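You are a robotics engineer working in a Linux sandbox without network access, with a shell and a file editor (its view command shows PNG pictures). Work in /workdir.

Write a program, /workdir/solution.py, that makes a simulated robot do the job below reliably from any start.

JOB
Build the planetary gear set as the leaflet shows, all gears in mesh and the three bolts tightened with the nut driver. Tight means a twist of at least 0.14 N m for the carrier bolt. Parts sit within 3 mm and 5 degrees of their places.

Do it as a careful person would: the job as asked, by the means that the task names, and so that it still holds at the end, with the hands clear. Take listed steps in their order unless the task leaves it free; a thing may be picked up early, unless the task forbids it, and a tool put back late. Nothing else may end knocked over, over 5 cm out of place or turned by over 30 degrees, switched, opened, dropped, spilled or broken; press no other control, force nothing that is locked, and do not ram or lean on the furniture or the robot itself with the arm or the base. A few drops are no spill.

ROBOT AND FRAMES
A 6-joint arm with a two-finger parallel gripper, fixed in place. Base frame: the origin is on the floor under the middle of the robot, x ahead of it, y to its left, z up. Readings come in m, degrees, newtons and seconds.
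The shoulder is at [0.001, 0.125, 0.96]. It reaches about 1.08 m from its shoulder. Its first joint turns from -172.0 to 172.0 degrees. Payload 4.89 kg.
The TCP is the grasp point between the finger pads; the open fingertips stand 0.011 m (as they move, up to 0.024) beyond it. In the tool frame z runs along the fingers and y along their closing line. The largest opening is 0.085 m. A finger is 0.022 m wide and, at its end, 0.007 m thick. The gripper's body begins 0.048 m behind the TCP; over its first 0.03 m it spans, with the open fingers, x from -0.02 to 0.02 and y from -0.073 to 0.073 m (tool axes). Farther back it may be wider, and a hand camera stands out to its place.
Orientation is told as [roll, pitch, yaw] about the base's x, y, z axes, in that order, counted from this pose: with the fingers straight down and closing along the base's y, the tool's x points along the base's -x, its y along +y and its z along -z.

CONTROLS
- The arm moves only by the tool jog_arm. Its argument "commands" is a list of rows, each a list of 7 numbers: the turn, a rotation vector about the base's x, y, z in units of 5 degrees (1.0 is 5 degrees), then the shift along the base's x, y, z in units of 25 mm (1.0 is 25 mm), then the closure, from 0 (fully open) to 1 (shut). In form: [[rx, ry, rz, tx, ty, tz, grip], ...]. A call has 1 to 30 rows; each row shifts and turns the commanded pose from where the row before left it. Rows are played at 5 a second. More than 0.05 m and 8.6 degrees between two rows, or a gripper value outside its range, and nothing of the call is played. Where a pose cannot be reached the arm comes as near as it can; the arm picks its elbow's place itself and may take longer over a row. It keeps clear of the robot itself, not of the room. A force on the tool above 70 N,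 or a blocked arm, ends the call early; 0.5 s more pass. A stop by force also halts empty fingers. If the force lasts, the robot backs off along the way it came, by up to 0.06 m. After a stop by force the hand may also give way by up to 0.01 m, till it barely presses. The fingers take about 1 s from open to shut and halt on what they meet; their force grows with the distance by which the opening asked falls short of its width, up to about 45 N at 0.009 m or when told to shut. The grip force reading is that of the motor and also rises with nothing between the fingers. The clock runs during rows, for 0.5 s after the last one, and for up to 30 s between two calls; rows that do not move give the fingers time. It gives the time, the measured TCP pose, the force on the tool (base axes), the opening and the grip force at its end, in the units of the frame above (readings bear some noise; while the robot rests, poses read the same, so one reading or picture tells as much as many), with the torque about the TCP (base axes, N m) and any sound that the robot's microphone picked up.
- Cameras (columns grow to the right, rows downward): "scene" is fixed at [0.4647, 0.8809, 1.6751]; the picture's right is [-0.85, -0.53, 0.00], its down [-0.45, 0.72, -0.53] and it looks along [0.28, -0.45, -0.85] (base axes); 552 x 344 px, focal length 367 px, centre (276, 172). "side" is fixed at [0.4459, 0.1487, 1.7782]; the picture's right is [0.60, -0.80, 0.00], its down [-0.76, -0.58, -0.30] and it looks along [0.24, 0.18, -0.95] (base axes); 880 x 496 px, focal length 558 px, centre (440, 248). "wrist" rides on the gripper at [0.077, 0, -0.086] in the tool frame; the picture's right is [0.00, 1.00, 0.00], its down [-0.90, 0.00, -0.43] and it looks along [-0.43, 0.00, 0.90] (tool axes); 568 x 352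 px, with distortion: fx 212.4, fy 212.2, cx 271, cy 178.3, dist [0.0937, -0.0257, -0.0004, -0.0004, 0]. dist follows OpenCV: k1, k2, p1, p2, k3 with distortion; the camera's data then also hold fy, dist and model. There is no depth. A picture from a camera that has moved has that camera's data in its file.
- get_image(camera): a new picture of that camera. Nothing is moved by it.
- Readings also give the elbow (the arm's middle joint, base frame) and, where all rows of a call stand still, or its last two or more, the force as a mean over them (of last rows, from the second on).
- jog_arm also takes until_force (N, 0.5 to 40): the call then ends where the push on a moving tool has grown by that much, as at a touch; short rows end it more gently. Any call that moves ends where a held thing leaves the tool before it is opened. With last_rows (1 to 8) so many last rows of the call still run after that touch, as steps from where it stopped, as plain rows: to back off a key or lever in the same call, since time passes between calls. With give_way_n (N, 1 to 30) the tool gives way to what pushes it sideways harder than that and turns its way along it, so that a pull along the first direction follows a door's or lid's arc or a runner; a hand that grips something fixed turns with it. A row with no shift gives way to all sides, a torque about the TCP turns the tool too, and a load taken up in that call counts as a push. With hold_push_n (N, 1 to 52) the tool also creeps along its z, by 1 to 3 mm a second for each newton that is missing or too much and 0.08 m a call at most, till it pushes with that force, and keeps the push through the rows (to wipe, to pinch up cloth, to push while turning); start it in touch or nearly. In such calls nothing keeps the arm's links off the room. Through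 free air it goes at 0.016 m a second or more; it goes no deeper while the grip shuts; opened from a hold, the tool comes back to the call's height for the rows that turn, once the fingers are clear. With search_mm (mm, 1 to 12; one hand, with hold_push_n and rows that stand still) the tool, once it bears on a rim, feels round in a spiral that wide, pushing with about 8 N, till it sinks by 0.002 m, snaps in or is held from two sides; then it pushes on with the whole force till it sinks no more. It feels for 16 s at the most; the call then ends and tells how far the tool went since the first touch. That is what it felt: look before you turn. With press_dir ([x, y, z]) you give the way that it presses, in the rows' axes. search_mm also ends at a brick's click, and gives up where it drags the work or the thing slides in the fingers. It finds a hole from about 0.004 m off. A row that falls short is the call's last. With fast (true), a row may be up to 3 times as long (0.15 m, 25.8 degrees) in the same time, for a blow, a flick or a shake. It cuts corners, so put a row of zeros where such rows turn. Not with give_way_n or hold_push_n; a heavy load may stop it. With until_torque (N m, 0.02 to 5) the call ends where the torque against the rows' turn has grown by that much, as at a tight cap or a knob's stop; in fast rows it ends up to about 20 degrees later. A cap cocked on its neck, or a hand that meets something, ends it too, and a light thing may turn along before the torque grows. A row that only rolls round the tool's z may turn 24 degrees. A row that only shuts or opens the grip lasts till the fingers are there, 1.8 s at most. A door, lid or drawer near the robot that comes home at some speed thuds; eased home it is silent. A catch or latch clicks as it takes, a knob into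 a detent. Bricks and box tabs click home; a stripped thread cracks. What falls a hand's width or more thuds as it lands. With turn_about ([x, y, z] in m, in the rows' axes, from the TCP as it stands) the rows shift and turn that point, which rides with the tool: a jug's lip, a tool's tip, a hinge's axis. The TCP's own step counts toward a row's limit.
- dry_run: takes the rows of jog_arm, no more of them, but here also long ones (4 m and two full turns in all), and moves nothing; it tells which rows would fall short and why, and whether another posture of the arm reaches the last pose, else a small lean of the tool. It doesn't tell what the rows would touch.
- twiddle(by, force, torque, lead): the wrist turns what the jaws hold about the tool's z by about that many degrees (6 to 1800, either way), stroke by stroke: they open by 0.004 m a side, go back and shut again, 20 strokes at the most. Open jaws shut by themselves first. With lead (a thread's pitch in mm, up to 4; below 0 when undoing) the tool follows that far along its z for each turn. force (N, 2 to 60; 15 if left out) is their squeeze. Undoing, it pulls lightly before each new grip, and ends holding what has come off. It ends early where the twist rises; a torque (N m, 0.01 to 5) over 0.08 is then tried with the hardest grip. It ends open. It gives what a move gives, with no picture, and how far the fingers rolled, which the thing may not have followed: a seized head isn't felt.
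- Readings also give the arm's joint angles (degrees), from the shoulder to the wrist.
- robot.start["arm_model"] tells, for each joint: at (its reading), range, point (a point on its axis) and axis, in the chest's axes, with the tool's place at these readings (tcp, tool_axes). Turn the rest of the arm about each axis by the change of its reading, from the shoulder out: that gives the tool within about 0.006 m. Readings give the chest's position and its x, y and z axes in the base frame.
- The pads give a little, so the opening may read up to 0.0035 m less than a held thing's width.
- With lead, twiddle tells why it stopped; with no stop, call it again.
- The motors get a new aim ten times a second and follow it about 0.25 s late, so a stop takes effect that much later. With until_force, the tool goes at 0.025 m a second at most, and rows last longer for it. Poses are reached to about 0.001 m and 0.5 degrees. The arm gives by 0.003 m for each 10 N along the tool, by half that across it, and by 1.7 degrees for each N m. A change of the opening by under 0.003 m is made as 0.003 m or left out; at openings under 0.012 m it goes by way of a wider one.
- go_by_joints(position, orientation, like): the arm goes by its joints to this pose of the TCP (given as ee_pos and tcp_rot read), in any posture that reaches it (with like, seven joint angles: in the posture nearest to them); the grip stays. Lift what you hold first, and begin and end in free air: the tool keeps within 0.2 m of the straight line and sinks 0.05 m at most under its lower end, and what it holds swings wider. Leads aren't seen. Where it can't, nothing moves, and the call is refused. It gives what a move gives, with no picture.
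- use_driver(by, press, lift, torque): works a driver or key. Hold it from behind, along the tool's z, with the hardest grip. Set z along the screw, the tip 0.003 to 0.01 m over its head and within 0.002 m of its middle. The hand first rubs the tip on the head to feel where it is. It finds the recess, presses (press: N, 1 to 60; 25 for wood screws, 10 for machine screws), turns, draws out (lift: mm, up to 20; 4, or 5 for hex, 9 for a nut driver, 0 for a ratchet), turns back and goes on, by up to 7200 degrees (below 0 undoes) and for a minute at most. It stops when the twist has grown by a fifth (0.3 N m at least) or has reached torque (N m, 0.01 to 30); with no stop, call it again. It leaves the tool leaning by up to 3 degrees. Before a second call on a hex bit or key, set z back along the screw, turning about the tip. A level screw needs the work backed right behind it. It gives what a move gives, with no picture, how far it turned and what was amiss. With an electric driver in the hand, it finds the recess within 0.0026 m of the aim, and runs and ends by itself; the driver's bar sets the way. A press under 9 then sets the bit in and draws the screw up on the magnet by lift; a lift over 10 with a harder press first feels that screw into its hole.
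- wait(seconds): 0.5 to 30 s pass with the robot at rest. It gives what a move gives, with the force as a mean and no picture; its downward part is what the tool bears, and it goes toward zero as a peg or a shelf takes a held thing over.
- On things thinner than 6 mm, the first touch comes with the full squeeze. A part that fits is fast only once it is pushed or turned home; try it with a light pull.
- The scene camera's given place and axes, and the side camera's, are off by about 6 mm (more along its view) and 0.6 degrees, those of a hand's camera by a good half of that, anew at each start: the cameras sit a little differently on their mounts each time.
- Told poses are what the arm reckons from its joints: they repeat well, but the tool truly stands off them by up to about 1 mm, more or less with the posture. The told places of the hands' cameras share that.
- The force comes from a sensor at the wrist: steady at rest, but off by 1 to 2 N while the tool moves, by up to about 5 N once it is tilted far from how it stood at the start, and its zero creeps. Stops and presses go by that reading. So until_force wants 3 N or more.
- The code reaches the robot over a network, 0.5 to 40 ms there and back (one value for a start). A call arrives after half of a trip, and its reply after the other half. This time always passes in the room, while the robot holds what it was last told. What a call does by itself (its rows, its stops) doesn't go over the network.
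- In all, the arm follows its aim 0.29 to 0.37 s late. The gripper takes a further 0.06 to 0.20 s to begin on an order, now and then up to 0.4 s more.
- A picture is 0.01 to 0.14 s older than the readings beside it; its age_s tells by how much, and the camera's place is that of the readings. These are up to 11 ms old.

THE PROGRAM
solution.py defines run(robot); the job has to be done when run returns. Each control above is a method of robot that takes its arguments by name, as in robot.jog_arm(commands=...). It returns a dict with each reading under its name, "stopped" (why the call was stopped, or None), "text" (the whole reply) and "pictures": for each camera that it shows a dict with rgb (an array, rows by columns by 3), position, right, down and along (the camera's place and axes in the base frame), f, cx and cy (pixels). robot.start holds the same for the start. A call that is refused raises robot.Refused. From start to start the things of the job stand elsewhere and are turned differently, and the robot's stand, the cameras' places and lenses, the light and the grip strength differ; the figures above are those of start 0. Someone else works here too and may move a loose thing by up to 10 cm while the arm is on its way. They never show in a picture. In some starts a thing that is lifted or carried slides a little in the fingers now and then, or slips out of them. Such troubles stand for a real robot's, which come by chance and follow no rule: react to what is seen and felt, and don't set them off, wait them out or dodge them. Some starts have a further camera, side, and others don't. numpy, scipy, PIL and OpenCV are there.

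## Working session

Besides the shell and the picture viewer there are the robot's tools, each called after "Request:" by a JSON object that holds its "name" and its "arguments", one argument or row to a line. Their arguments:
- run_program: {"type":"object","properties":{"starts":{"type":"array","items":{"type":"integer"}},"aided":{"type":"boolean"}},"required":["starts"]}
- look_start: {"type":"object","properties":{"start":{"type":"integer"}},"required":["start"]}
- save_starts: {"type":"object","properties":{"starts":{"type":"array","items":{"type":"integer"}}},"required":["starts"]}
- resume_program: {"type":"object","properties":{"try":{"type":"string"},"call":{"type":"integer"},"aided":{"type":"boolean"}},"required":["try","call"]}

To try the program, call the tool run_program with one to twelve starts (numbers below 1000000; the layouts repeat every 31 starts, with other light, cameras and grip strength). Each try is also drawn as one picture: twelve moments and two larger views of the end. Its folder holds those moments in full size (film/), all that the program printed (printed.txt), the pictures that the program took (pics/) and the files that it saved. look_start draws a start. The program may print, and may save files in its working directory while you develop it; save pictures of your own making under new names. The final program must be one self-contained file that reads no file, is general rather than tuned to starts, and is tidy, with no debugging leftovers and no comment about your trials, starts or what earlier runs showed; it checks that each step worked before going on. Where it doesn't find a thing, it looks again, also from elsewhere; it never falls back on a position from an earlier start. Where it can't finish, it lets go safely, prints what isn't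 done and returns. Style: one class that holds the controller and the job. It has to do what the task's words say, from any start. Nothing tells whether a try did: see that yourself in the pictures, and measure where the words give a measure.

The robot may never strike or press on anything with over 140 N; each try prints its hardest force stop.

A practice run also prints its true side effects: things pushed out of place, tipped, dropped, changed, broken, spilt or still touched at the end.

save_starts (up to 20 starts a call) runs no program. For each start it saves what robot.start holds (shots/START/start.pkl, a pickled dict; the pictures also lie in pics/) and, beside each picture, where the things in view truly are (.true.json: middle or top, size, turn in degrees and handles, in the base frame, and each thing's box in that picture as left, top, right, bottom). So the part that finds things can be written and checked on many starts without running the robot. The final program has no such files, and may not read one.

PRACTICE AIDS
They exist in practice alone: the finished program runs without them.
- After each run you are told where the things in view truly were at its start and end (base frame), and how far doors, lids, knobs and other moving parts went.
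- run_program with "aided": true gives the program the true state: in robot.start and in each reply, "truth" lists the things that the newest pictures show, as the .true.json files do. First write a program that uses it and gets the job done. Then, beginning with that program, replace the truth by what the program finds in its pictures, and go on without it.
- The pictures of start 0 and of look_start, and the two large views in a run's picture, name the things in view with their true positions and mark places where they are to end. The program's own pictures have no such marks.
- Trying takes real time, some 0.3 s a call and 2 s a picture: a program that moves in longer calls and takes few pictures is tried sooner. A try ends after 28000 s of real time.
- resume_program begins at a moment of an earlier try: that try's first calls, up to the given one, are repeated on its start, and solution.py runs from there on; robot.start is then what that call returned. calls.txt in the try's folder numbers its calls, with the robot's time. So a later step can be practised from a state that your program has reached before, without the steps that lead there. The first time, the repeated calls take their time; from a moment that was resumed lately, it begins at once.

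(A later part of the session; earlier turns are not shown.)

```bash
cd /workdir; cat src/d_survey.py src/e_robot.py src/f_grasps.py
```

```text
# ---------------------------------------------------------------- the bench from above

def chart_of(low, high, cell):
    """A grid of square cells over a part of the level plane."""
    xs, ys = (np.arange(low[k], high[k], cell, dtype=np.float32) for k in (0, 1))
    points = np.stack([*np.meshgrid(xs, ys), np.zeros((len(ys), len(xs)), np.float32)], axis=-1)
    return Record(low=np.array(low[:2], float), cell=cell, points=points, size=points.shape[:2])


def cells_of(chart, points):
    """The column and row of the cells in which these points lie."""
    cells = ((np.asarray(points)[..., :2] - chart.low) / chart.cell).round().astype(np.int32)
    return np.clip(cells, 0, np.array(chart.size[::-1], np.int32) - 1)


def look_up(chart, values, points):
    cells = cells_of(chart, points)
    return values[cells[..., 1], cells[..., 0]]


def area_of(chart, points):
    """The cells within the convex outline of some points."""
    cells = ((points[:, :2] - chart.low) / chart.cell).round().astype(np.int32)
    return cv2.fillConvexPoly(np.zeros(chart.size, np.uint8), cv2.convexHull(cells), 1) > 0


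def footprint(chart, thing):
    return area_of(chart, np.vstack(bodies(thing.shape, thing.pose)))


def depth_within(chart, area):
    """The distance of each cell of an area from its border."""
    return chart.cell * cv2.distanceTransform(area.astype(np.uint8), cv2.DIST_L2, 5)


def largest_patch(area):
    labels, count = ndimage.label(area)
    if count == 0:
        return area
    return labels == 1 + np.bincount(labels.ravel())[1:].argmax()


def colours_at(views, chart, height):
    """For each view, the colour ratios and the light of a level plane, and the cells that it sees well."""
    points = chart.points + np.float32(height * UP)
    for view in views:
        pixels = project(view, points).astype(np.float32)
        layers = cv2.remap(np.dstack([view.red, view.blue, view.light, view.clear]), pixels, None, cv2.INTER_LINEAR)
        seen = (layers[..., 3] > 0.99) & (level_gap(points, view.eye) < 1.4 * (view.eye[2] - height))
        yield layers[..., 0], layers[..., 1], layers[..., 2], seen


def bare_bench(views, chart, height):
    """The cells in which any view sees the bench top itself."""
    bare = np.zeros(chart.size, bool)
    for red, blue, _, seen in colours_at(views, chart, height):
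        bare |= seen & (np.hypot(red, blue) < 0.11)
    return largest_patch(depth_within(chart, bare) > 1.5 * chart.cell)


def colour_maps(views, chart, height):
    """Maps, from 0 to 1, of how much each cell shows the colours that the things have at their heights."""
    tests = dict(steel=lambda red, blue, light: np.minimum(np.hypot(red, blue) / 0.25, (0.55 - red) / 0.15),
                 wood=lambda red, blue, light: (red - 0.35) / 0.15,
                 brass=lambda red, blue, light: (-blue - 0.355 * red) / 0.25,
                 bronze=lambda red, blue, light: (red - 0.62) / 0.15,
                 dark=lambda red, blue, light: -light / 0.8,
                 blue=lambda red, blue, light: (blue - red - 0.4) / 0.3)
    layers = {}
    for lift, names in ((8, ("steel", "wood")), (12, ("brass", "bronze", "dark")), (20, ("brass", "dark", "blue")), (85, ("blue",))):
        sums, count = np.zeros((len(names), *chart.size), np.float32), np.full(chart.size, 0.01, np.float32)
        for red, blue, light, seen in colours_at(views, chart, height + lift):
            bench = seen & (np.hypot(red, blue) < 0.11)
            light = light - (np.median(light[bench]) if bench.any() else 0)
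            sums += [seen * np.clip(tests[name](red, blue, light), 0, 1) for name in names]
            count += seen
        layers.update({(name, lift): layer for name, layer in zip(names, sums / count)})
    return dict(steel=layers["steel", 8], wood=layers["wood", 8], bronze=layers["bronze", 12], dark=layers["dark", 12],
                brass=np.maximum(layers["brass", 12], 0.6 * layers["steel", 8]),
                brass_on_wood=np.maximum(layers["brass", 20], layers["dark", 20]),
                blue=np.maximum(layers["blue", 20], layers["blue", 85]))


def likely_spots(chart, colour, band, count):
    """The places where a colour fills a band of radii and not what lies round that band."""
    ticks = np.arange(-int((band[1] + 10) / chart.cell), int((band[1] + 10) / chart.cell) + 1) * chart.cell
    radii = np.hypot(*np.meshgrid(ticks, ticks))
    inside = (radii >= band[0]) & (radii <= band[1])
    around = (radii >= band[0] - 20) & (radii <= band[1] + 10) & (np.abs(radii - np.clip(radii, *band)) > 4)
    response = cv2.filter2D(colour, -1, (inside / inside.sum() - around / around.sum()).astype(np.float32))
    spots = []
    while len(spots) < count and response.max() > 0.06:
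        spots.append(chart.points[np.unravel_index(response.argmax(), chart.size)].astype(float))
        response[level_gap(chart.points, spots[-1]) < band[1] + 8] = 0
    return spots


def best_views(views, point, count=4):
    """Those of the views that show a point from nearest by."""
    showing = [view for view in views if sample(view.clear, project(view, point + circle(12, count=6))).min() > 0.99]
    return sorted(showing, key=lambda view: np.linalg.norm(view.eye - point))[:count]


def recognise(views, kind, shape, guesses, radius):
    """The thing of a kind that fits the views best near some guessed poses."""
    views = suited(views, kind)
    pose = search(views, shape, guesses, radius, max(1.25, radius / 12))
    lean = 8 if 45 < lean_of(pose) < 135 else 0
    pose = refine(views, shape, pose, (3, 3, 1.5, lean, lean, 8 if kind.period or lean else 0))
    return Record(kind=kind, shape=shape, pose=pose, score=score_of(views, shape, pose), checked=False)


def poses_near(thing):
    """Guesses of a thing's pose, turned a little either way; a lying driver may also point the other way."""
    turns = (0, 3, -3) if thing.kind.period else (0,)
    if thing.shape is DRIVER.shape:
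        turns = (*range(-8, 9, 2), *range(172, 189, 2))
    return [nudged(thing.pose, np.array([0, 0, 0, 0, 0, turn]), middle_of(thing)) for turn in turns]


def settled(views, thing, floor):
    """A thing that is fitted anew as resting on a floor, unless it lies on its side and is seen to be propped up."""
    views, lying = suited(views, thing.kind), 45 < lean_of(thing.pose) < 135
    points = np.vstack(bodies(thing.kind.shape, thing.pose))
    foot = points[points[:, 2].argmin()] if lean_of(thing.pose) > 45 else thing.pose.origin
    ray = foot - views[-1].eye
    shift = ray * (floor - foot[2]) / ray[2]
    lean = 3 * (lying and thing.kind is BOLT)
    slack = (2, 2, 0, lean, lean, 2 * bool(thing.kind.period or lying))
    pose = refine(views, thing.shape, frame(thing.pose.origin + shift, thing.pose.axes), slack, foot + shift)
    score = score_of(views, thing.shape, pose)
    propped = lying and foot[2] > floor + 5 and score < thing.score - 0.12
    return thing if propped else changed(thing, pose=pose, score=score)


def floor_at(spot, bench, things):
    """The height of the level surface on which a small thing at this spot rests."""
    for thing in things:
        local = relative(thing.pose, frame(spot)).origin
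        if thing.kind is BLOCK and level_gap(RACK_HOLES, local).min() < 7:
            return bench + RACK_TOP - SHANK_LENGTH
        if thing.kind is BLOCK and abs(local[0]) < 105 and abs(local[1]) < 55:
            return bench + (PEG_TOP if level_gap(PEGS, local).min() < 11 else BLOCK_TOP)
        if thing.kind is CARRIER and level_gap(local, ORIGIN) < CARRIER.radius:
            return bench + CARRIER_FLOOR
    return bench


def find_block(views, chart, wood, bench):
    patch = largest_patch(wood > 0.5)
    if patch.sum() * chart.cell ** 2 < 8000:
        return []
    middle, size, angle = cv2.minAreaRect(chart.points[patch][:, :2].astype(np.float32))
    spot = np.array([*middle, bench])
    guesses = [frame(spot, turned(angle + 90 * (size[0] < size[1]) + turn)) for turn in (0, 180)]
    return [recognise(best_views(views, spot), BLOCK, BLOCK.shape, guesses, 8)]


def spots_for(kind, chart, maps, things, bare, count):
    """The places at which it is worth looking for a kind, given the larger things."""
    standing = [thing.pose.origin * [1, 1, 0] for thing in things if thing.kind is DRIVER and lean_of(thing.pose) < 45]
    if kind is STAND and standing:
        return standing
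    if kind.colour != "brass":
        return likely_spots(chart, maps[kind.colour], kind.band, count + 4)
    known = np.any([bare, *(footprint(chart, thing) for thing in things)], axis=0)
    enclosed = depth_within(chart, depth_within(chart, ~known) < 25) > 29
    spots = likely_spots(chart, maps["brass"] * enclosed, kind.band, count + 3)
    for block in (thing for thing in things if thing.kind is BLOCK):
        spots += likely_spots(chart, maps["brass_on_wood"] * footprint(chart, block), kind.band, 3)
    return spots


def candidates_at(views, kind, spot, fitted):
    """What a thing of a kind would be like at a spot, if any view shows the spot."""
    views = best_views(views, spot + kind.height / 2 * UP)
    shape, guesses = kind.shape, resting_poses(kind, spot)
    if not views:
        return []
    if kind is DRIVER:
        lying = changed(recognise(views, kind, DRIVER_HANDLE, guesses[1:], 11), shape=shape)
        return [recognise(views, kind, DRIVER_HANDLE, guesses[:1], 11), recognise(views, kind, shape, poses_near(lying), 5)]
    if kind is CARRIER and fitted:
        shape = assembly_shape(fitted)
        guesses = [frame(spot, turned(fitted[-1].carrier_spin + turn)) for turn in range(-60, 60, 6)]
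    return [recognise(views, kind, shape, guesses, 11 if kind.leans else 8)]


def racked_bolt(block, hole):
    """A bolt that hangs by its head in a hole of the block's rack."""
    pose = compose(block.pose, frame(hole + (RACK_TOP - SHANK_LENGTH) * UP))
    return Record(kind=BOLT, shape=BOLT_HEAD, pose=pose, score=1, checked=True)


def found_again(views, things):
    """Those of the things that some view shows, each fitted anew near its place."""
    showing = [(thing, best_views(views, middle_of(thing))) for thing in things]
    return [recognise(views, thing.kind, thing.shape, [thing.pose], 4) for thing, views in showing if views]


def find_things(views, chart, bench, bare, known, fitted, held):
    """The things on the bench, other than the fitted and held parts; known ones are also sought where they were."""
    def missing(kind):
        return kind.count - sum(part.kind is kind for part in (*things, *fitted, *held))

    maps = colour_maps(views, chart, bench)
    things = find_block(views, chart, maps["wood"], bench)
    racked = [racked_bolt(block, hole) for block in things for hole in RACK_HOLES]
    things += [bolt for bolt in found_again(views, racked) if bolt.score > 0.35]
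    for group in ((CARRIER, RING, PLATE), (DRIVER,), (STAND,), (SUN, PLANET, THRUST), (WASHER,), (NEEDLE, BOLT)):
        count, candidates = sum(map(missing, group)), []
        if group[0] is WASHER:
            tall = [points for thing in things if thing.kind in (SUN, DRIVER) for points in bodies(thing.shape, thing.pose)]
            views = [hidden(view, tall) for view in views]
        for kind in filter(missing, group):
            for spot in spots_for(kind, chart, maps, things, bare, count):
                candidates += candidates_at(views, kind, spot + floor_at(spot, bench, things) * UP, fitted)
            candidates += found_again(views, [thing for thing in known if thing.kind is kind])
        for thing in sorted(candidates, key=lambda thing: -thing.score):
            spare = 2 * (thing.kind.colour == "brass")
            if missing(thing.kind) + spare > 0 and credible(thing, chart, bare) and not any(overlap(thing, other) for other in things):
                things.append(thing)
                gaps = level_gap(chart.points, middle_of(thing))
                for colour in maps.values():
                    colour[(gaps < thing.kind.radius + 5) & (gaps > thing.kind.band[0] - 8)] = 0
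    return things


def credible(thing, chart, bare):
    """Whether a candidate fits well enough; large blue things can pass for a driver, but have no bench round them."""
    if thing.kind is DRIVER and look_up(chart, bare, middle_of(thing) + circle(48)).mean() < 0.7:
        return thing.score > 0.44
    return thing.score > (0.15 if thing.kind in (CARRIER, STAND) else 0.22)


def overlap(thing, other):
    """Whether two things would take up the same room."""
    gap = level_gap(middle_of(thing), middle_of(other))
    if other.kind is BLOCK:
        return thing.kind.radius > 20 and gap < BLOCK.radius
    if thing.kind is STAND and other.kind is DRIVER or other.kind is RING and gap + thing.kind.radius < RING.band[0]:
        return False
    return gap < 0.85 * (thing.kind.radius + other.kind.radius) + 12 * (thing.score < 0.3)

# ---------------------------------------------------------------- the arm and the room that it needs

SHOULDER = np.array([60.0, 0.0, 960.0])
UPPER_ARM, FOREARM, WRIST_OFFSET, WRIST_LINK, TOOL_LENGTH, LINK_RADIUS = 425.0, 392.0, 134.0, 100.0, 242.0, 58.0
FULL_SPAN = UPPER_ARM + FOREARM
FULL_OPENING, PAD_WIDTH = 85.0, 22.0
MARGINS = (2, 4, 8, 14, 22)


def arm_at(hand):
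    """How far the arm is stretched at a hand pose, the angles of its end joints and the middles of its links."""
    tool = hand_frame(hand)
    wrist = tool.origin - TOOL_LENGTH * tool.axes[:, 2]
    swing = bearing(wrist - SHOULDER) - np.degrees(np.arcsin(WRIST_OFFSET / max(level_gap(wrist, SHOULDER), WRIST_OFFSET)))
    side = heading(swing + 90)
    link = unit(np.cross(tool.axes[:, 2], side))
    end = wrist - WRIST_LINK * link - WRIST_OFFSET * side
    span = np.linalg.norm(end - SHOULDER)
    inward = unit(SHOULDER - end)
    bend = np.arccos(np.clip((FOREARM ** 2 + span ** 2 - UPPER_ARM ** 2) / (2 * FOREARM * span), -1, 1))
    forearm = np.cos(bend) * inward + np.sin(bend) * np.cross(side, inward)
    links = np.vstack([np.linspace(wrist, wrist - WRIST_LINK * link, 3), end + 0.5 * WRIST_OFFSET * side,
                       np.linspace(end, end + 250 * forearm, 6), wrist + 50 * tool.axes[:, 2]])
    return Record(span=span, swing=swing, twist=bearing(-link @ tool.axes * [1, -1, 1]), links=links)


def reachable(hand, reserve=4.0):
    arm = arm_at(hand)
    return (190 + 10 * reserve < arm.span < FULL_SPAN - reserve
            and abs(arm.twist) < 172 - 2 * reserve and abs(arm.swing) < 165)


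def unwound(hand):
    """The same hand pose, with the yaw at which the last joint takes it."""
    arm = arm_at(hand)
    yaw = arm.swing - arm.twist
    return np.array([*hand[:3], yaw + wrap(hand[3] - yaw), *hand[4:]])


def hand_at(pose):
    """The hand pose of a tool frame."""
    angles = Rotation.from_matrix(pose.axes @ FINGERS_DOWN).as_euler("xyz", degrees=True)
    return unwound(np.concatenate([pose.origin, angles[::-1]]))


def hand_holding(grip, pose):
    """The hand pose that brings a part to a pose, given the part's pose in the tool frame."""
    return hand_at(compose(pose, relative(grip, frame(ORIGIN))))


def upright_pitch(grip):
    """The pitch of the hand at which a held part is upright."""
    return hand_holding(grip, frame(ORIGIN))[4]


def shifted(hand, shift):
    return hand + np.concatenate([shift, np.zeros(3)])


def orbited(hand, point, turn):
    """A hand pose, carried round the vertical through a point."""
    return unwound(np.array([*(point + turned(turn) @ (hand[:3] - point)), hand[3] + turn, *hand[4:]]))


def within_reach(hand):
    """A hand pose, drawn in toward the shoulder if the arm would be fully stretched there."""
    for _ in range(12):
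        if arm_at(shifted(hand, 15 * UP)).span > FULL_SPAN - 4:
            hand = shifted(hand, 6 * heading(bearing(SHOULDER - hand[:3])))
    return hand


def fingertip(opening):
    """How far the fingertips stand beyond the TCP; they swing on an arc."""
    return float(np.interp(opening, [0, 13, 26, 38, 51, 68, 85], [23.8, 24.1, 23.6, 22.5, 20.6, 16.7, 10.9]))


def loft(first, second, counts):
    """Points that fill the body between two rectangles, each given as (x from, x to, y from, y to, z)."""
    layers = np.linspace(first, second, counts[2])
    return np.vstack([corners(np.linspace(*row[:2], counts[0]), np.linspace(*row[2:4], counts[1]), row[4:]) for row in layers])


@functools.lru_cache(maxsize=None)
def gripper(opening):
    """The fingers and the rest of the hand as convex sets of points in the tool frame."""
    tip, half = fingertip(opening), opening / 2
    knuckle = (-15, 15, half, half + 23, tip - 40)
    joint = (-21, 21, max(half - 12, 0), half + 35, tip - 58)
    finger = [loft((-11, 11, half, half + 7, tip), (-11, 11, half, half + 8, tip - 40), (6, 3, 9)),
              loft((-8, 8, half + 1, half + 11, tip - 8), knuckle, (4, 3, 7))]
    linkage = [loft(knuckle, joint, (4, 4, 3)), loft(joint, (-21, 21, 0, half + 35, -78), (4, 6, 4))]
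    sides = np.array([[1, 1, 1], [1, -1, 1]])
    return Record(
        fingers=[side * points for side in sides for points in finger],
        linkage=[side * points for side in sides for points in linkage],
        body=np.vstack([*(circle(41, z, 20) for z in range(-85, -190, -13)),
                        loft((-54, -35, -20, 20, -83), (-54, -35, -20, 20, -128), (2, 4, 4)),
                        loft((62, 90, -14, 14, -80), (72, 100, -14, 14, -115), (3, 3, 4))]))


def relief_of(chart, surroundings, things):
    """The heights of everything on the bench, widened by each of the margins and by the arm's radius."""
    heights = surroundings.copy()
    solids = [points for thing in things for points in bodies(thing.shape, thing.pose)]
    for points in sorted(solids, key=lambda points: points[:, 2].max()):
        cv2.fillConvexPoly(heights, cv2.convexHull(cells_of(chart, points)), float(points[:, 2].max()))
    heights = np.maximum(heights, surroundings)
    sizes = [2 * int(margin / chart.cell) + 1 for margin in (*MARGINS, LINK_RADIUS)]
    return Record(chart=chart, layers=[cv2.dilate(heights, cv2.getStructuringElement(cv2.MORPH_ELLIPSE, (size, size)))
                                       for size in sizes])


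def lift_needed(relief, hand, opening, level, load=()):
    """How far a hand, with the points of its load, has to rise to keep the margin of this level."""
    tool, parts = hand_frame(hand), gripper(round(opening))
    groups = [(to_world(tool, np.vstack([*parts.fingers, *load])), level),
              (to_world(tool, np.vstack([*parts.linkage, parts.body])) - 4 * UP, min(level + 2, len(MARGINS) - 1)),
              (arm_at(hand).links - LINK_RADIUS * UP, -1)]
    return max((look_up(relief.chart, relief.layers[layer], points) - points[:, 2]).max() for points, layer in groups)


def margin_at(relief, hand, opening):
    """The widest margin that a hand keeps on its way down to a pose, or 0 if it can't get there."""
    margin = 0
    if reachable(hand) and reachable(shifted(hand, 60 * UP)):
        for level, width in enumerate(MARGINS[:-1]):
            if lift_needed(relief, hand, opening, level) > 0:
                break
            margin = width
    return margin


def crowding(thing, hand, opening):
    """A measure of how near the hand comes to the round pieces of a thing; a touch counts as 1."""
    parts = gripper(round(opening))
    points = to_world(relative(thing.pose, hand_frame(hand)), np.vstack([*parts.fingers, *parts.linkage, parts.body]))
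    total = 0.0
    for piece in (piece for piece in thing.shape if piece.bottom is not None and piece.radius):
        radii = level_gap(points, piece.middle)
        total += np.exp(-np.max([radii - piece.radius, piece.inner - radii, points[:, 2] - piece.top], axis=0).min() / 3)
    return total


def pad_chord(drop, pitch):
    """Where a level line, at a height above a pad's lowest corner, enters and leaves the pad."""
    tilt = np.radians(max(abs(pitch), 1e-3))
    behind = drop * np.tan(tilt)
    return -behind, min(drop / np.tan(tilt), PAD_WIDTH / np.cos(tilt) - behind)


def pinching(point, drop, width, yaw, pitch):
    """The hand pose at which the pads meet on a point, with their lowest corners a drop below it."""
    side = 1 if pitch >= 0 else -1
    corner = point - drop * UP + side * np.mean(pad_chord(drop, pitch)) * heading(yaw)
    origin = corner - turned(yaw, pitch) @ FINGERS_DOWN @ [-side * PAD_WIDTH / 2, 0, fingertip(width)]
    return unwound(np.array([*origin, yaw, pitch, 0.0]))


def path_between(start, goal, height_needed):
    """Hand poses that lead from one to another over everything in between, or None.

    Where the straight way is out of reach, the path bulges in or out, and the hand stands upright on the way.
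    """
    middle = (start + goal) / 2
    inward = unit((SHOULDER - middle[:3]) * [1, 1, 0])
    for righting, bulge in itertools.product((0, 1), (0, 60, 140, -80, 240, -200)):
        length = level_gap(start, goal) + np.pi * abs(bulge)
        turn = np.linalg.norm(goal[3:] - start[3:]) + np.pi * righting * np.abs([start[4:], goal[4:]]).max()
        shares = np.linspace(0, 1, 2 + int(max(length / 30, turn / 7.5)))[:, None]
        path = start + shares * (goal - start)
        path[:, :3] += bulge * np.sin(np.pi * shares) * inward
        path[:, 4:] *= 1 - righting * np.sin(np.pi * shares)
        heights = np.array([max(hand[2], height_needed(hand)) for hand in path])
        steps = np.abs(np.arange(len(path))[:, None] - np.arange(len(path)))
        path[:, 2] = (heights - 15 * np.maximum(steps - 1, 0)).max(axis=1)
        twists = [arm_at(hand).twist for hand in path]
        if all(reachable(hand, 0) for hand in path) and np.abs(np.diff(twists)).max() < 90:
            return path
    return None

# ---------------------------------------------------------------- ways to take a part

FIT, RAISE, MOVE = "fit", "raise", "move"


def grasp_of(thing, purpose, cost, point, drop, yaw, pitch, width=None):
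    """A way to take a thing: to fit it, to raise it upright or only to move it to a better place."""
    width = width or thing.kind.grip[0]
    hand = pinching(point, drop, width, yaw, pitch)
    cost += 0.02 * abs(wrap(yaw - bearing(point - SHOULDER))) + 0.5 * (pitch < 0)
    return Record(purpose=purpose, cost=cost, point=point, hand=hand, width=width)


def upright_grasps(thing, floor):
    kind, spin = thing.kind, spin_of(thing.pose)
    _, contact, tips = kind.grip
    point = to_world(thing.pose, contact * UP)
    drop = min(contact - tips, point[2] - floor - 0.3)
    for yaw in spin + np.arange(0, 360, 15 if kind is RING else 12):
        if kind is RING:
            yield from (grasp_of(thing, purpose, cost, point + RING_WALL * heading(yaw + turn), drop, yaw, pitch)
                        for turn in (90, -90) for purpose, cost, pitch in ((FIT, 0, 0), (MOVE, 200, 20), (MOVE, 200, -20)))
            continue
        for pitch in (0, 8, -8, 16, -16, 25, -25, 33, -33, 40, -40, 46):
            direct = abs(pitch) < (20 if kind is WASHER else 1)
            yield grasp_of(thing, FIT if direct else MOVE, abs(pitch) + 200 * (not direct), point,
                           drop if direct else min(drop + 2, point[2] - floor - 1, contact - 6.5 * (kind is PLATE)), yaw, pitch)


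def inverted_grasps(thing, floor):
    point = to_world(thing.pose, 21 * UP)
    for yaw, pitch in itertools.product(np.arange(0, 360, 12), (0, 15, -15, 30, -30, 42)):
        yield grasp_of(thing, MOVE, 200 + abs(pitch), point, point[2] - floor - 1, yaw, pitch)


def side_grasps(thing, floor):
    kind, ends = thing.kind, [thing.pose]
    if kind is NEEDLE:
        ends.append(compose(thing.pose, frame(kind.height * UP, turned(pitch=180))))
    for pose in ends:
        yaw = bearing(pose.axes[:, 2])
        depth = min(to_world(pose, kind.side_grip * UP)[2] - floor - 1, kind.radius - 1, 10)
        ways = [(RAISE, 160 - pitch, 0, pitch) for pitch in (60, 53, 46)]
        ways += [(MOVE, 200 + abs(pitch) + abs(wrap(turn, 180)), turn, pitch)
                 for turn in (0, 15, -15, 30, -30, 180, 165, 195, 150, 210) for pitch in (0, 15, -15, 28, -28, 38, -38, 45)]
        for (purpose, cost, turn, pitch), drop in itertools.product(ways, (depth, depth - 2)):
            behind, ahead = pad_chord(drop, pitch)
            point = to_world(pose, (kind.side_grip + (ahead - behind) / 2 - 0.2 * abs(wrap(turn, 180))) * UP)
            grasp = grasp_of(thing, purpose, cost + 3 * (depth - drop), point, drop, yaw + turn, pitch)
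            yield changed(grasp, pose=pose)
        crosswise = (90, 100, 80, -90, -100, -80) if kind.height < 30 else ()
        for turn, pitch in itertools.product(crosswise, (0, 15, -15, 28, -28, 38, -38, 45)):
            yield grasp_of(thing, MOVE, 250 + abs(pitch) + 2 * abs(abs(turn) - 90), middle_of(thing), depth,
                           yaw + turn, pitch, kind.height)


def best_grasp(thing, floor, relief):
    """The cheapest way to take a thing that keeps clear of all else, or None."""
    lean = lean_of(thing.pose)
    ways = upright_grasps if lean < 45 else side_grasps if lean < 135 else inverted_grasps
    best = None
    for grasp in sorted(ways(thing, floor), key=lambda grasp: grasp.cost):
        if best and grasp.cost >= best.cost:
            break
        for play, penalty in ((12, 0), (6, 8)):
            margin = margin_at(relief, grasp.hand, grasp.width + play)
            cost = grasp.cost + penalty + {2: 12, 4: 5, 8: 1, 14: 0}.get(margin, np.inf)
            if cost < (best.cost if best else np.inf):
                best = Record(**{"pose": thing.pose, **vars(grasp), "cost": cost, "opening": grasp.width + play})
    return best
```

```bash
cd /workdir; sed -n 1,345p src/g_builder.py
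```

```text
# ---------------------------------------------------------------- the controller and the job

ROOM = chart_of((-1200, -1200), (1260, 1200), 10)
FINAL_TWIST = 0.24
DRIVER_REACH = 91.0
DRIVER_PUSH, GIVE_PER_NEWTON = 12.0, 0.45


class GearSetBuilder:
    """Drives the robot through the leaflet's steps.  A step that goes wrong raises RuntimeError and is tried anew."""

    def __init__(self, robot):
        self.robot = robot
        self.read(robot.start)
        self.aim = self.hand.copy()
        self.closure = 0.0
        self.mount = np.zeros(6)
        self.bench = NOMINAL_BENCH_HEIGHT
        self.chart = ROOM
        self.bench_seen = np.zeros(ROOM.size, bool)
        self.surroundings = np.full(self.chart.size, self.bench, np.float32)
        self.inland = None
        self.things = []
        self.fitted = []
        self.held = None
        self.empty_spots = []
        self.seat_in_doubt = False
        self.surveys = 0

    # ------------------------------------------------------------ moving

    def read(self, reply):
        self.reply = reply
        self.hand = unwound(np.concatenate([1000 * np.asarray(reply["ee_pos"]), reply["tcp_rot"][::-1]]))
        self.opening = 1000 * reply["opening"]

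    def play(self, path, **options):
        """Plays a row for each hand pose of a path; tells whether the hand got to its end."""
        rows = []
        for hand in path:
            turn = Rotation.from_matrix(turned(*hand[3:]) @ turned(*self.aim[3:]).T).as_rotvec(degrees=True)
            rows.append([*map(float, turn / 5), *map(float, (hand[:3] - self.aim[:3]) / 25), self.closure])
            self.aim = hand.copy()
        for first in range(0, len(rows), 30):
            self.read(self.robot.jog_arm(commands=rows[first:first + 30], **options))
            if self.held and self.opening < self.held.width - 3.6:
                self.aim, lost, self.held = self.hand.copy(), self.held, None
                raise RuntimeError(f"the {lost.kind.name} slipped out of the fingers")
            if self.reply["stopped"] or "out of reach" in self.reply["text"]:
                self.aim = self.hand.copy()
                return False
        return True

    def line(self, start, goal, step=30.0):
        count = int(max(np.linalg.norm(goal[:3] - start[:3]) / step, np.linalg.norm(goal[3:] - start[3:]) / 7.5)) + 1
        return list(np.linspace(start, goal, count + 1)[1:])

    def follow(self, path):
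        """Follows a path through free air, and takes out the drift between the aim and the hand."""
        if not self.play([*path, path[-1]]):
            raise RuntimeError("the arm was stopped on its way")
        drift = np.concatenate([self.hand[:3] - self.aim[:3], wrap(self.hand[3:] - self.aim[3:])])
        self.aim += 0.6 * drift * (np.abs(drift) > 0.4)

    def move(self, goal, step=30.0):
        self.follow(self.line(self.aim, goal, step))

    def rise(self, height):
        self.move(shifted(self.aim, height * UP), 15)

    def lower(self, height, force=5.0, step=3.0):
        """Lowers the hand to a height or to a touch, and tells how far above that height it ends."""
        goal = np.array([*self.aim[:2], height, *self.aim[3:]])
        if not self.play(self.line(self.aim, goal, step), until_force=force):
            self.aim = np.array([*goal[:2], self.hand[2], *goal[3:]])
        return self.hand[2] - height

    def load(self):
        """The points of what the hand holds, in the tool frame."""
        return bodies(self.held.kind.shape, self.held.grip) if self.held else []

    def relief(self, without=None):
        return relief_of(self.chart, self.surroundings, [thing for thing in self.things if thing is not without])

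    def travel(self, goal):
        """Takes the hand over everything on the bench to a pose in free air."""
        relief, load, start = self.relief(), self.load(), self.aim
        opening = min(self.opening, FULL_OPENING)
        lowest = np.vstack([*gripper(round(opening)).fingers, *load])

        def height_needed(hand):
            over_parts = self.bench + SUN.height - to_world(hand_frame(hand), lowest)[:, 2].min()
            away = min(level_gap(hand, start), level_gap(hand, goal)) > 70
            return hand[2] + 8 + max(lift_needed(relief, hand, opening, 3, load), over_parts if away else -np.inf)

        path = path_between(start, unwound(goal), height_needed)
        if path is None:
            raise RuntimeError("there is no way for the arm to a pose")
        end = np.array([*goal[:3], *path[-1][3:]])
        self.follow(self.line(start, path[0], 20) + list(path) + self.line(path[-1], end, 20))

    def open_to(self, opening):
        self.closure = float(np.clip(1 - opening / FULL_OPENING, 0, 1))
        self.play([self.aim])

    def let_go(self, play=6.0):
        width, self.held = self.held.width, None
        self.open_to(width + play)

    # ------------------------------------------------------------ looking

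    def look(self):
        """A view of the wrist camera, in which the gripper hides what lies behind it."""
        picture = self.robot.get_image(camera="wrist")["pictures"]["wrist"]
        tool, parts = hand_frame(self.hand), gripper(round(self.opening))
        view = hidden(make_view(picture, self.mount), [to_world(tool, points) for points in parts.fingers + parts.linkage])
        return changed(view, tool=tool)

    def past_load(self, view):
        """A view in which the held part hides what lies behind it."""
        return hidden(view, [to_world(view.tool, points) for points in self.load()])

    def look_from(self, hand):
        """A view from a pose, or from as much higher as keeps the hand clear."""
        lift = lift_needed(self.relief(), hand, self.opening, 2, self.load())
        self.travel(within_reach(shifted(hand, max(lift + 5, 0) * UP)))
        return self.look()

    def beside(self, hand):
        """A second pose from which to see what lies under a hand pose."""
        relief = self.relief()
        ahead, left = heading(hand[3]), heading(hand[3] + 90)
        poses = [shifted(hand, shift + 10 * UP) for shift in (60 * ahead, 50 * left, -50 * left, -45 * ahead)]
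        poses = [pose for pose in poses if reachable(pose) and reachable(shifted(pose, 40 * UP))] or [shifted(hand, 25 * UP)]
        return min(poses, key=lambda pose: max(lift_needed(relief, pose, self.opening, 2, self.load()), 15))

    def viewpoints(self):
        """Hand poses, high over the bench as far as it has been seen, that show all of it."""
        bench = ROOM.points[self.bench_seen]
        if len(bench) == 0:
            raise RuntimeError("the bench is not in sight")
        from_walls = depth_within(ROOM, area_of(ROOM, np.vstack([bench, SHOULDER])))
        from_bench = depth_within(ROOM, ~area_of(ROOM, bench))
        poses = []
        for radius, step, pitch in ((500, 20, 10), (650, -16, 10), (790, 13, 0)):
            for yaw in np.arange(-150, 150, abs(step))[::np.sign(step)] + (self.surveys * 0.4 * step) % abs(step):
                point = SHOULDER * [1, 1, 0] + radius * heading(yaw) + (self.bench + 230) * UP
                if look_up(ROOM, from_walls, point) > 70 and look_up(ROOM, from_bench, point) < 40:
                    poses.append(np.array([*point, yaw, pitch, 0.0]))
        return poses

    def survey(self):
        """Looks over the whole bench and notes where everything is."""
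        if not self.held:
            self.open_to(FULL_OPENING)
        scene, views, visited = make_view(self.robot.start["pictures"]["scene"], np.zeros(6)), [], []
        for _ in range(4):
            self.bench_seen |= bare_bench([scene] + views, ROOM, self.bench)
            for pose in self.viewpoints():
                if not any(np.allclose(pose, other) for other in visited):
                    self.travel(pose)
                    views.append(self.past_load(self.look()))
                    visited.append(pose)
        self.surveys += 1
        self.take_stock(views)
        return views

    def take_stock(self, views):
        """Finds the things in the views, and takes all else that isn't bench for an obstacle."""
        bench = ROOM.points[self.bench_seen]
        chart = chart_of(bench.min(axis=0) - 80, bench.max(axis=0) + 80, 2.0)
        bare = bare_bench(views, chart, self.bench)
        self.things = find_things(views, chart, self.bench, bare, self.things, self.fitted, [self.held] if self.held else [])
        top = area_of(chart, chart.points[bare])
        floor = area_of(chart, np.vstack([chart.points[bare], SHOULDER])) & ~top
        for thing in self.things:
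            bare |= depth_within(chart, ~footprint(chart, thing)) < (70 if thing.kind is DRIVER else 14)
        depth = depth_within(chart, ~bare & ~floor)
        bulky = depth_within(chart, depth < 14) < 16
        self.surroundings = (self.bench + bulky * np.interp(depth, [0, 20, 150], [8, 88, 270])).astype(np.float32)
        self.chart, self.inland = chart, depth_within(chart, top)

    def the(self, kind):
        for thing in self.things:
            if thing.kind is kind:
                return thing
        raise RuntimeError(f"the {kind.name} is not in sight")

    def calibrate(self, far_views):
        """Finds the camera's true mount and the bench's height by looking at the carrier from all sides."""
        carrier = self.the(CARRIER)
        outward = bearing(carrier.pose.origin - SHOULDER)
        views = [self.look_from(np.array([*(carrier.pose.origin + height * UP + pitch * heading(outward + turn)),
                                          outward + turn, pitch, 0.0]))
                 for turn, pitch, height in ((0, 0, 130), (-120, 20, 90), (-60, 0, 70), (0, -15, 90), (60, 0, 70), (120, 20, 90))]
        views += best_views(far_views, carrier.pose.origin, 2)

        def sightings(spin):
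            guesses = [nudged(carrier.pose, np.array([0, 0, lift, 0, 0, spin + turn]))
                       for lift in (-8, -4, 0, 4, 8) for turn in (-4, 0, 4)]
            return [recognise([view], CARRIER, CARRIER.shape, guesses, 16) for view in views]

        found = max(sightings(0), sightings(60), key=lambda found: sum(thing.score for thing in found))
        views, poses = [view for view, thing in zip(views, found) if thing.score > 0.45], [
            refine([view], CARRIER.shape, thing.pose, (5, 5, 5, 2, 2, 2)) for view, thing in zip(views, found) if thing.score > 0.45]
        if len(views) < 6:
            raise RuntimeError("the carrier is not where it was seen")
        marks = np.vstack([PINS + PIN_TOP * UP, POSTS + POST_TOP * UP, circle(CARRIER.radius, CARRIER_FLOOR, 4)])
        mount, pose = fit_mount(views, poses, marks)
        if score_of([mounted(view, mount) for view in views], CARRIER.shape, pose) < 0.5:
            raise RuntimeError("the views of the carrier don't agree")
        self.mount, self.bench = mount, pose.origin[2]
        self.take_stock([mounted(view, mount) for view in far_views])

    def floor_under(self, thing):
        others = [other for other in self.things if other is not thing]
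        return floor_at(middle_of(thing), self.bench, others) if thing.kind.radius < 30 else self.bench

    def measure(self, thing, views):
        """Finds a thing anew in close views; a small one may turn out to be of the other small kind."""
        spot = middle_of(thing)
        spot[2] = self.floor_under(thing)
        small = thing.kind.colour == "brass"
        if small and thing.shape is not BOLT_HEAD:
            rivals = [recognise(views, kind, kind.shape, resting_poses(kind, spot) + [thing.pose] * (kind is thing.kind), 16)
                      for kind in (NEEDLE, BOLT)]
        else:
            rivals = [recognise(views, thing.kind, thing.shape, poses_near(thing), 8)]
        found = max(rivals, key=lambda rival: rival.score)
        if found.score < (0.3 if small or thing.kind is RING or lean_of(thing.pose) > 45 else 0.4):
            self.empty_spots.append(spot)
            raise RuntimeError(f"the {thing.kind.name} is not where it was seen")
        found = settled(views, found, spot[2])
        if found.kind.teeth and lean_of(found.pose) < 45:
            found.pose = compose(found.pose, frame(ORIGIN, turned(tooth_phase(views, found.pose, found.kind.teeth)[0])))
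        vars(thing).update(vars(found), checked=True)

    # ------------------------------------------------------------ taking and setting down

    def plan_grasp(self, thing):
        floor = min(self.floor_under(thing), self.bench + CARRIER_FLOOR)
        return best_grasp(thing, floor + 0.01, self.relief(without=thing))

    def approach(self, thing):
        """Brings the open hand over a thing and measures it from there; gives the way to take it, if there is one."""
        grasp = self.plan_grasp(thing)
        for _ in range(3 if grasp else 0):
            self.open_to(max(grasp.opening, 50))
            hover = shifted(grasp.hand, 45 * UP)
            poses = [self.beside(hover)]
            if grasp.purpose == RAISE:
                sides = [orbited(hover, grasp.point, turn) for turn in (35, -35)]
                poses = [pose for pose in sides if reachable(shifted(pose, 40 * UP), 8)] or poses
            self.measure(thing, [self.look_from(pose) for pose in (*poses, hover)])
            grasp = self.plan_grasp(thing)
            if not grasp or np.abs(grasp.hand[3:] - hover[3:]).max() < 32 and level_gap(grasp.hand, hover) < 40:
                break
        return grasp

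    def pick(self, thing, grasp):
        self.open_to(grasp.opening)
        self.move(np.array([*grasp.hand[:2], self.aim[2], *grasp.hand[3:]]))
        if self.lower(grasp.hand[2]) > 2:
            self.rise(40)
            raise RuntimeError(f"the fingers met something beside the {thing.kind.name}")
        self.open_to(0)
        if abs(self.opening + 1 - grasp.width) > (5 if grasp.purpose == MOVE else 3.5):
            self.open_to(grasp.opening)
            self.rise(40)
            raise RuntimeError(f"the fingers missed the {thing.kind.name}")
        self.things = [other for other in self.things if other is not thing]
        tool = hand_frame(self.hand)
        grip = relative(tool, grasp.pose)
        grip.origin[1] -= relative(tool, frame(grasp.point)).origin[1]
        pitch = grasp.hand[4]
        if grasp.purpose != MOVE:
            pitch = upright_pitch(grip)
        elif lean_of(thing.pose) > 135:
            pitch -= 60 * np.sign(pitch - 1)
        self.held = Record(kind=thing.kind, grip=grip, width=self.opening, purpose=grasp.purpose, release_pitch=pitch)
        self.rise(15)

    def free_spots(self, room):
        """Places of the bench that have some room round them and lie well within reach, the nearest first."""
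        relief = self.relief()
        space = np.minimum(depth_within(self.chart, relief.layers[0] < self.bench + 1), self.inland - 30)[::10, ::10]
        points = self.chart.points[::10, ::10] + self.bench * UP
        reach = level_gap(points, SHOULDER)
        usable = (space > room) & (reach > 480) & (reach < 830)
        costs = level_gap(points, self.aim) - 5 * np.minimum(space, room + 45)
        return points[usable][np.argsort(costs[usable])]

    def landing(self, hand):
        """A hand pose, moved up or down until the held part or a finger rests on the bench."""
        points = to_world(hand_frame(hand), np.vstack([*gripper(round(self.held.width)).fingers, *self.load()]))
        return shifted(hand, (self.bench - points[:, 2].min()) * UP)

    def set_down(self):
        """Sets the held part on a free place from which it can be taken well."""
        kind, grip, pitch, relief = self.held.kind, self.held.grip, self.held.release_pitch, self.relief()
        for spot in self.free_spots(kind.radius + 15)[:120:3]:
            outward = bearing(spot - SHOULDER)
            for yaw in sorted(outward + np.arange(0, 360, 30), key=lambda yaw: abs(wrap(yaw - self.aim[3]))):
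                hand = np.array([0, 0, 0, yaw, pitch, 0.0])
                hand = self.landing(unwound(shifted(hand, spot - to_world(compose(hand_frame(hand), grip), kind.middle * UP))))
                thing = Record(kind=kind, shape=kind.shape, pose=compose(hand_frame(hand), grip), score=1, checked=True)
                if margin_at(relief, shifted(hand, UP), self.held.width + 12) < 8:
                    continue
                if 75 < lean_of(thing.pose) < 105:
                    ways = [way for way in side_grasps(thing, self.bench + 0.01) if way.purpose == RAISE]
                    if margin_at(relief, ways[0].hand, 30) < 14:
                        continue
                self.travel(shifted(hand, 12 * UP))
                self.lower(hand[2] - 2, 4)
                self.let_go(12)
                self.things.append(thing)
                self.rise(35)
                return thing
        raise RuntimeError(f"there is no free place for the {kind.name}")

    def stand_in_rack(self):
        """Stands the held bolt in a free hole of the block's rack."""
        block, depth = self.the(BLOCK), 8
        taken = [middle_of(thing) for thing in self.things if thing is not block]
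        hole = max(RACK_HOLES, key=lambda hole: min(level_gap(taken, to_world(block.pose, hole)).min(), 40))
        self.check_grip([self.look()])
        goal = self.way_to_seat(block, frame(hole + (RACK_TOP - depth) * UP), np.arange(0, 360, 10))
        self.views_over(shifted(hand_holding(self.held.grip, compose(block.pose, goal)), 30 * UP), block)
        self.insert(compose(block.pose, goal), depth)
        self.let_go(8)
        self.things.append(racked_bolt(block, hole))
        self.things[-1].pose.axes = block.pose.axes @ goal.axes
        self.rise(35)
        return self.things[-1]

    def stand_driver(self):
        """Puts the held driver into its stand, turned as it was if it came from there, and leaning if the stand is far off."""
        stand, spins = self.the(STAND), [0] if self.held.purpose == FIT else np.arange(0, 360, 10)
        self.check_grip([self.look()])
        foot, axis = stand.pose.origin, heading(bearing(stand.pose.origin - SHOULDER) - 90)
        for lean in (0, 2, 4, 6, 8):
            seat = nudged(frame(foot), np.concatenate([ORIGIN, lean * axis]), foot + 16 * UP)
            hands = [hand_holding(self.held.grip, compose(seat, frame(ORIGIN, turned(spin)))) for spin in spins]
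            if min(arm_at(shifted(hand, 60 * UP)).span for hand in hands) < FULL_SPAN - 6:
```

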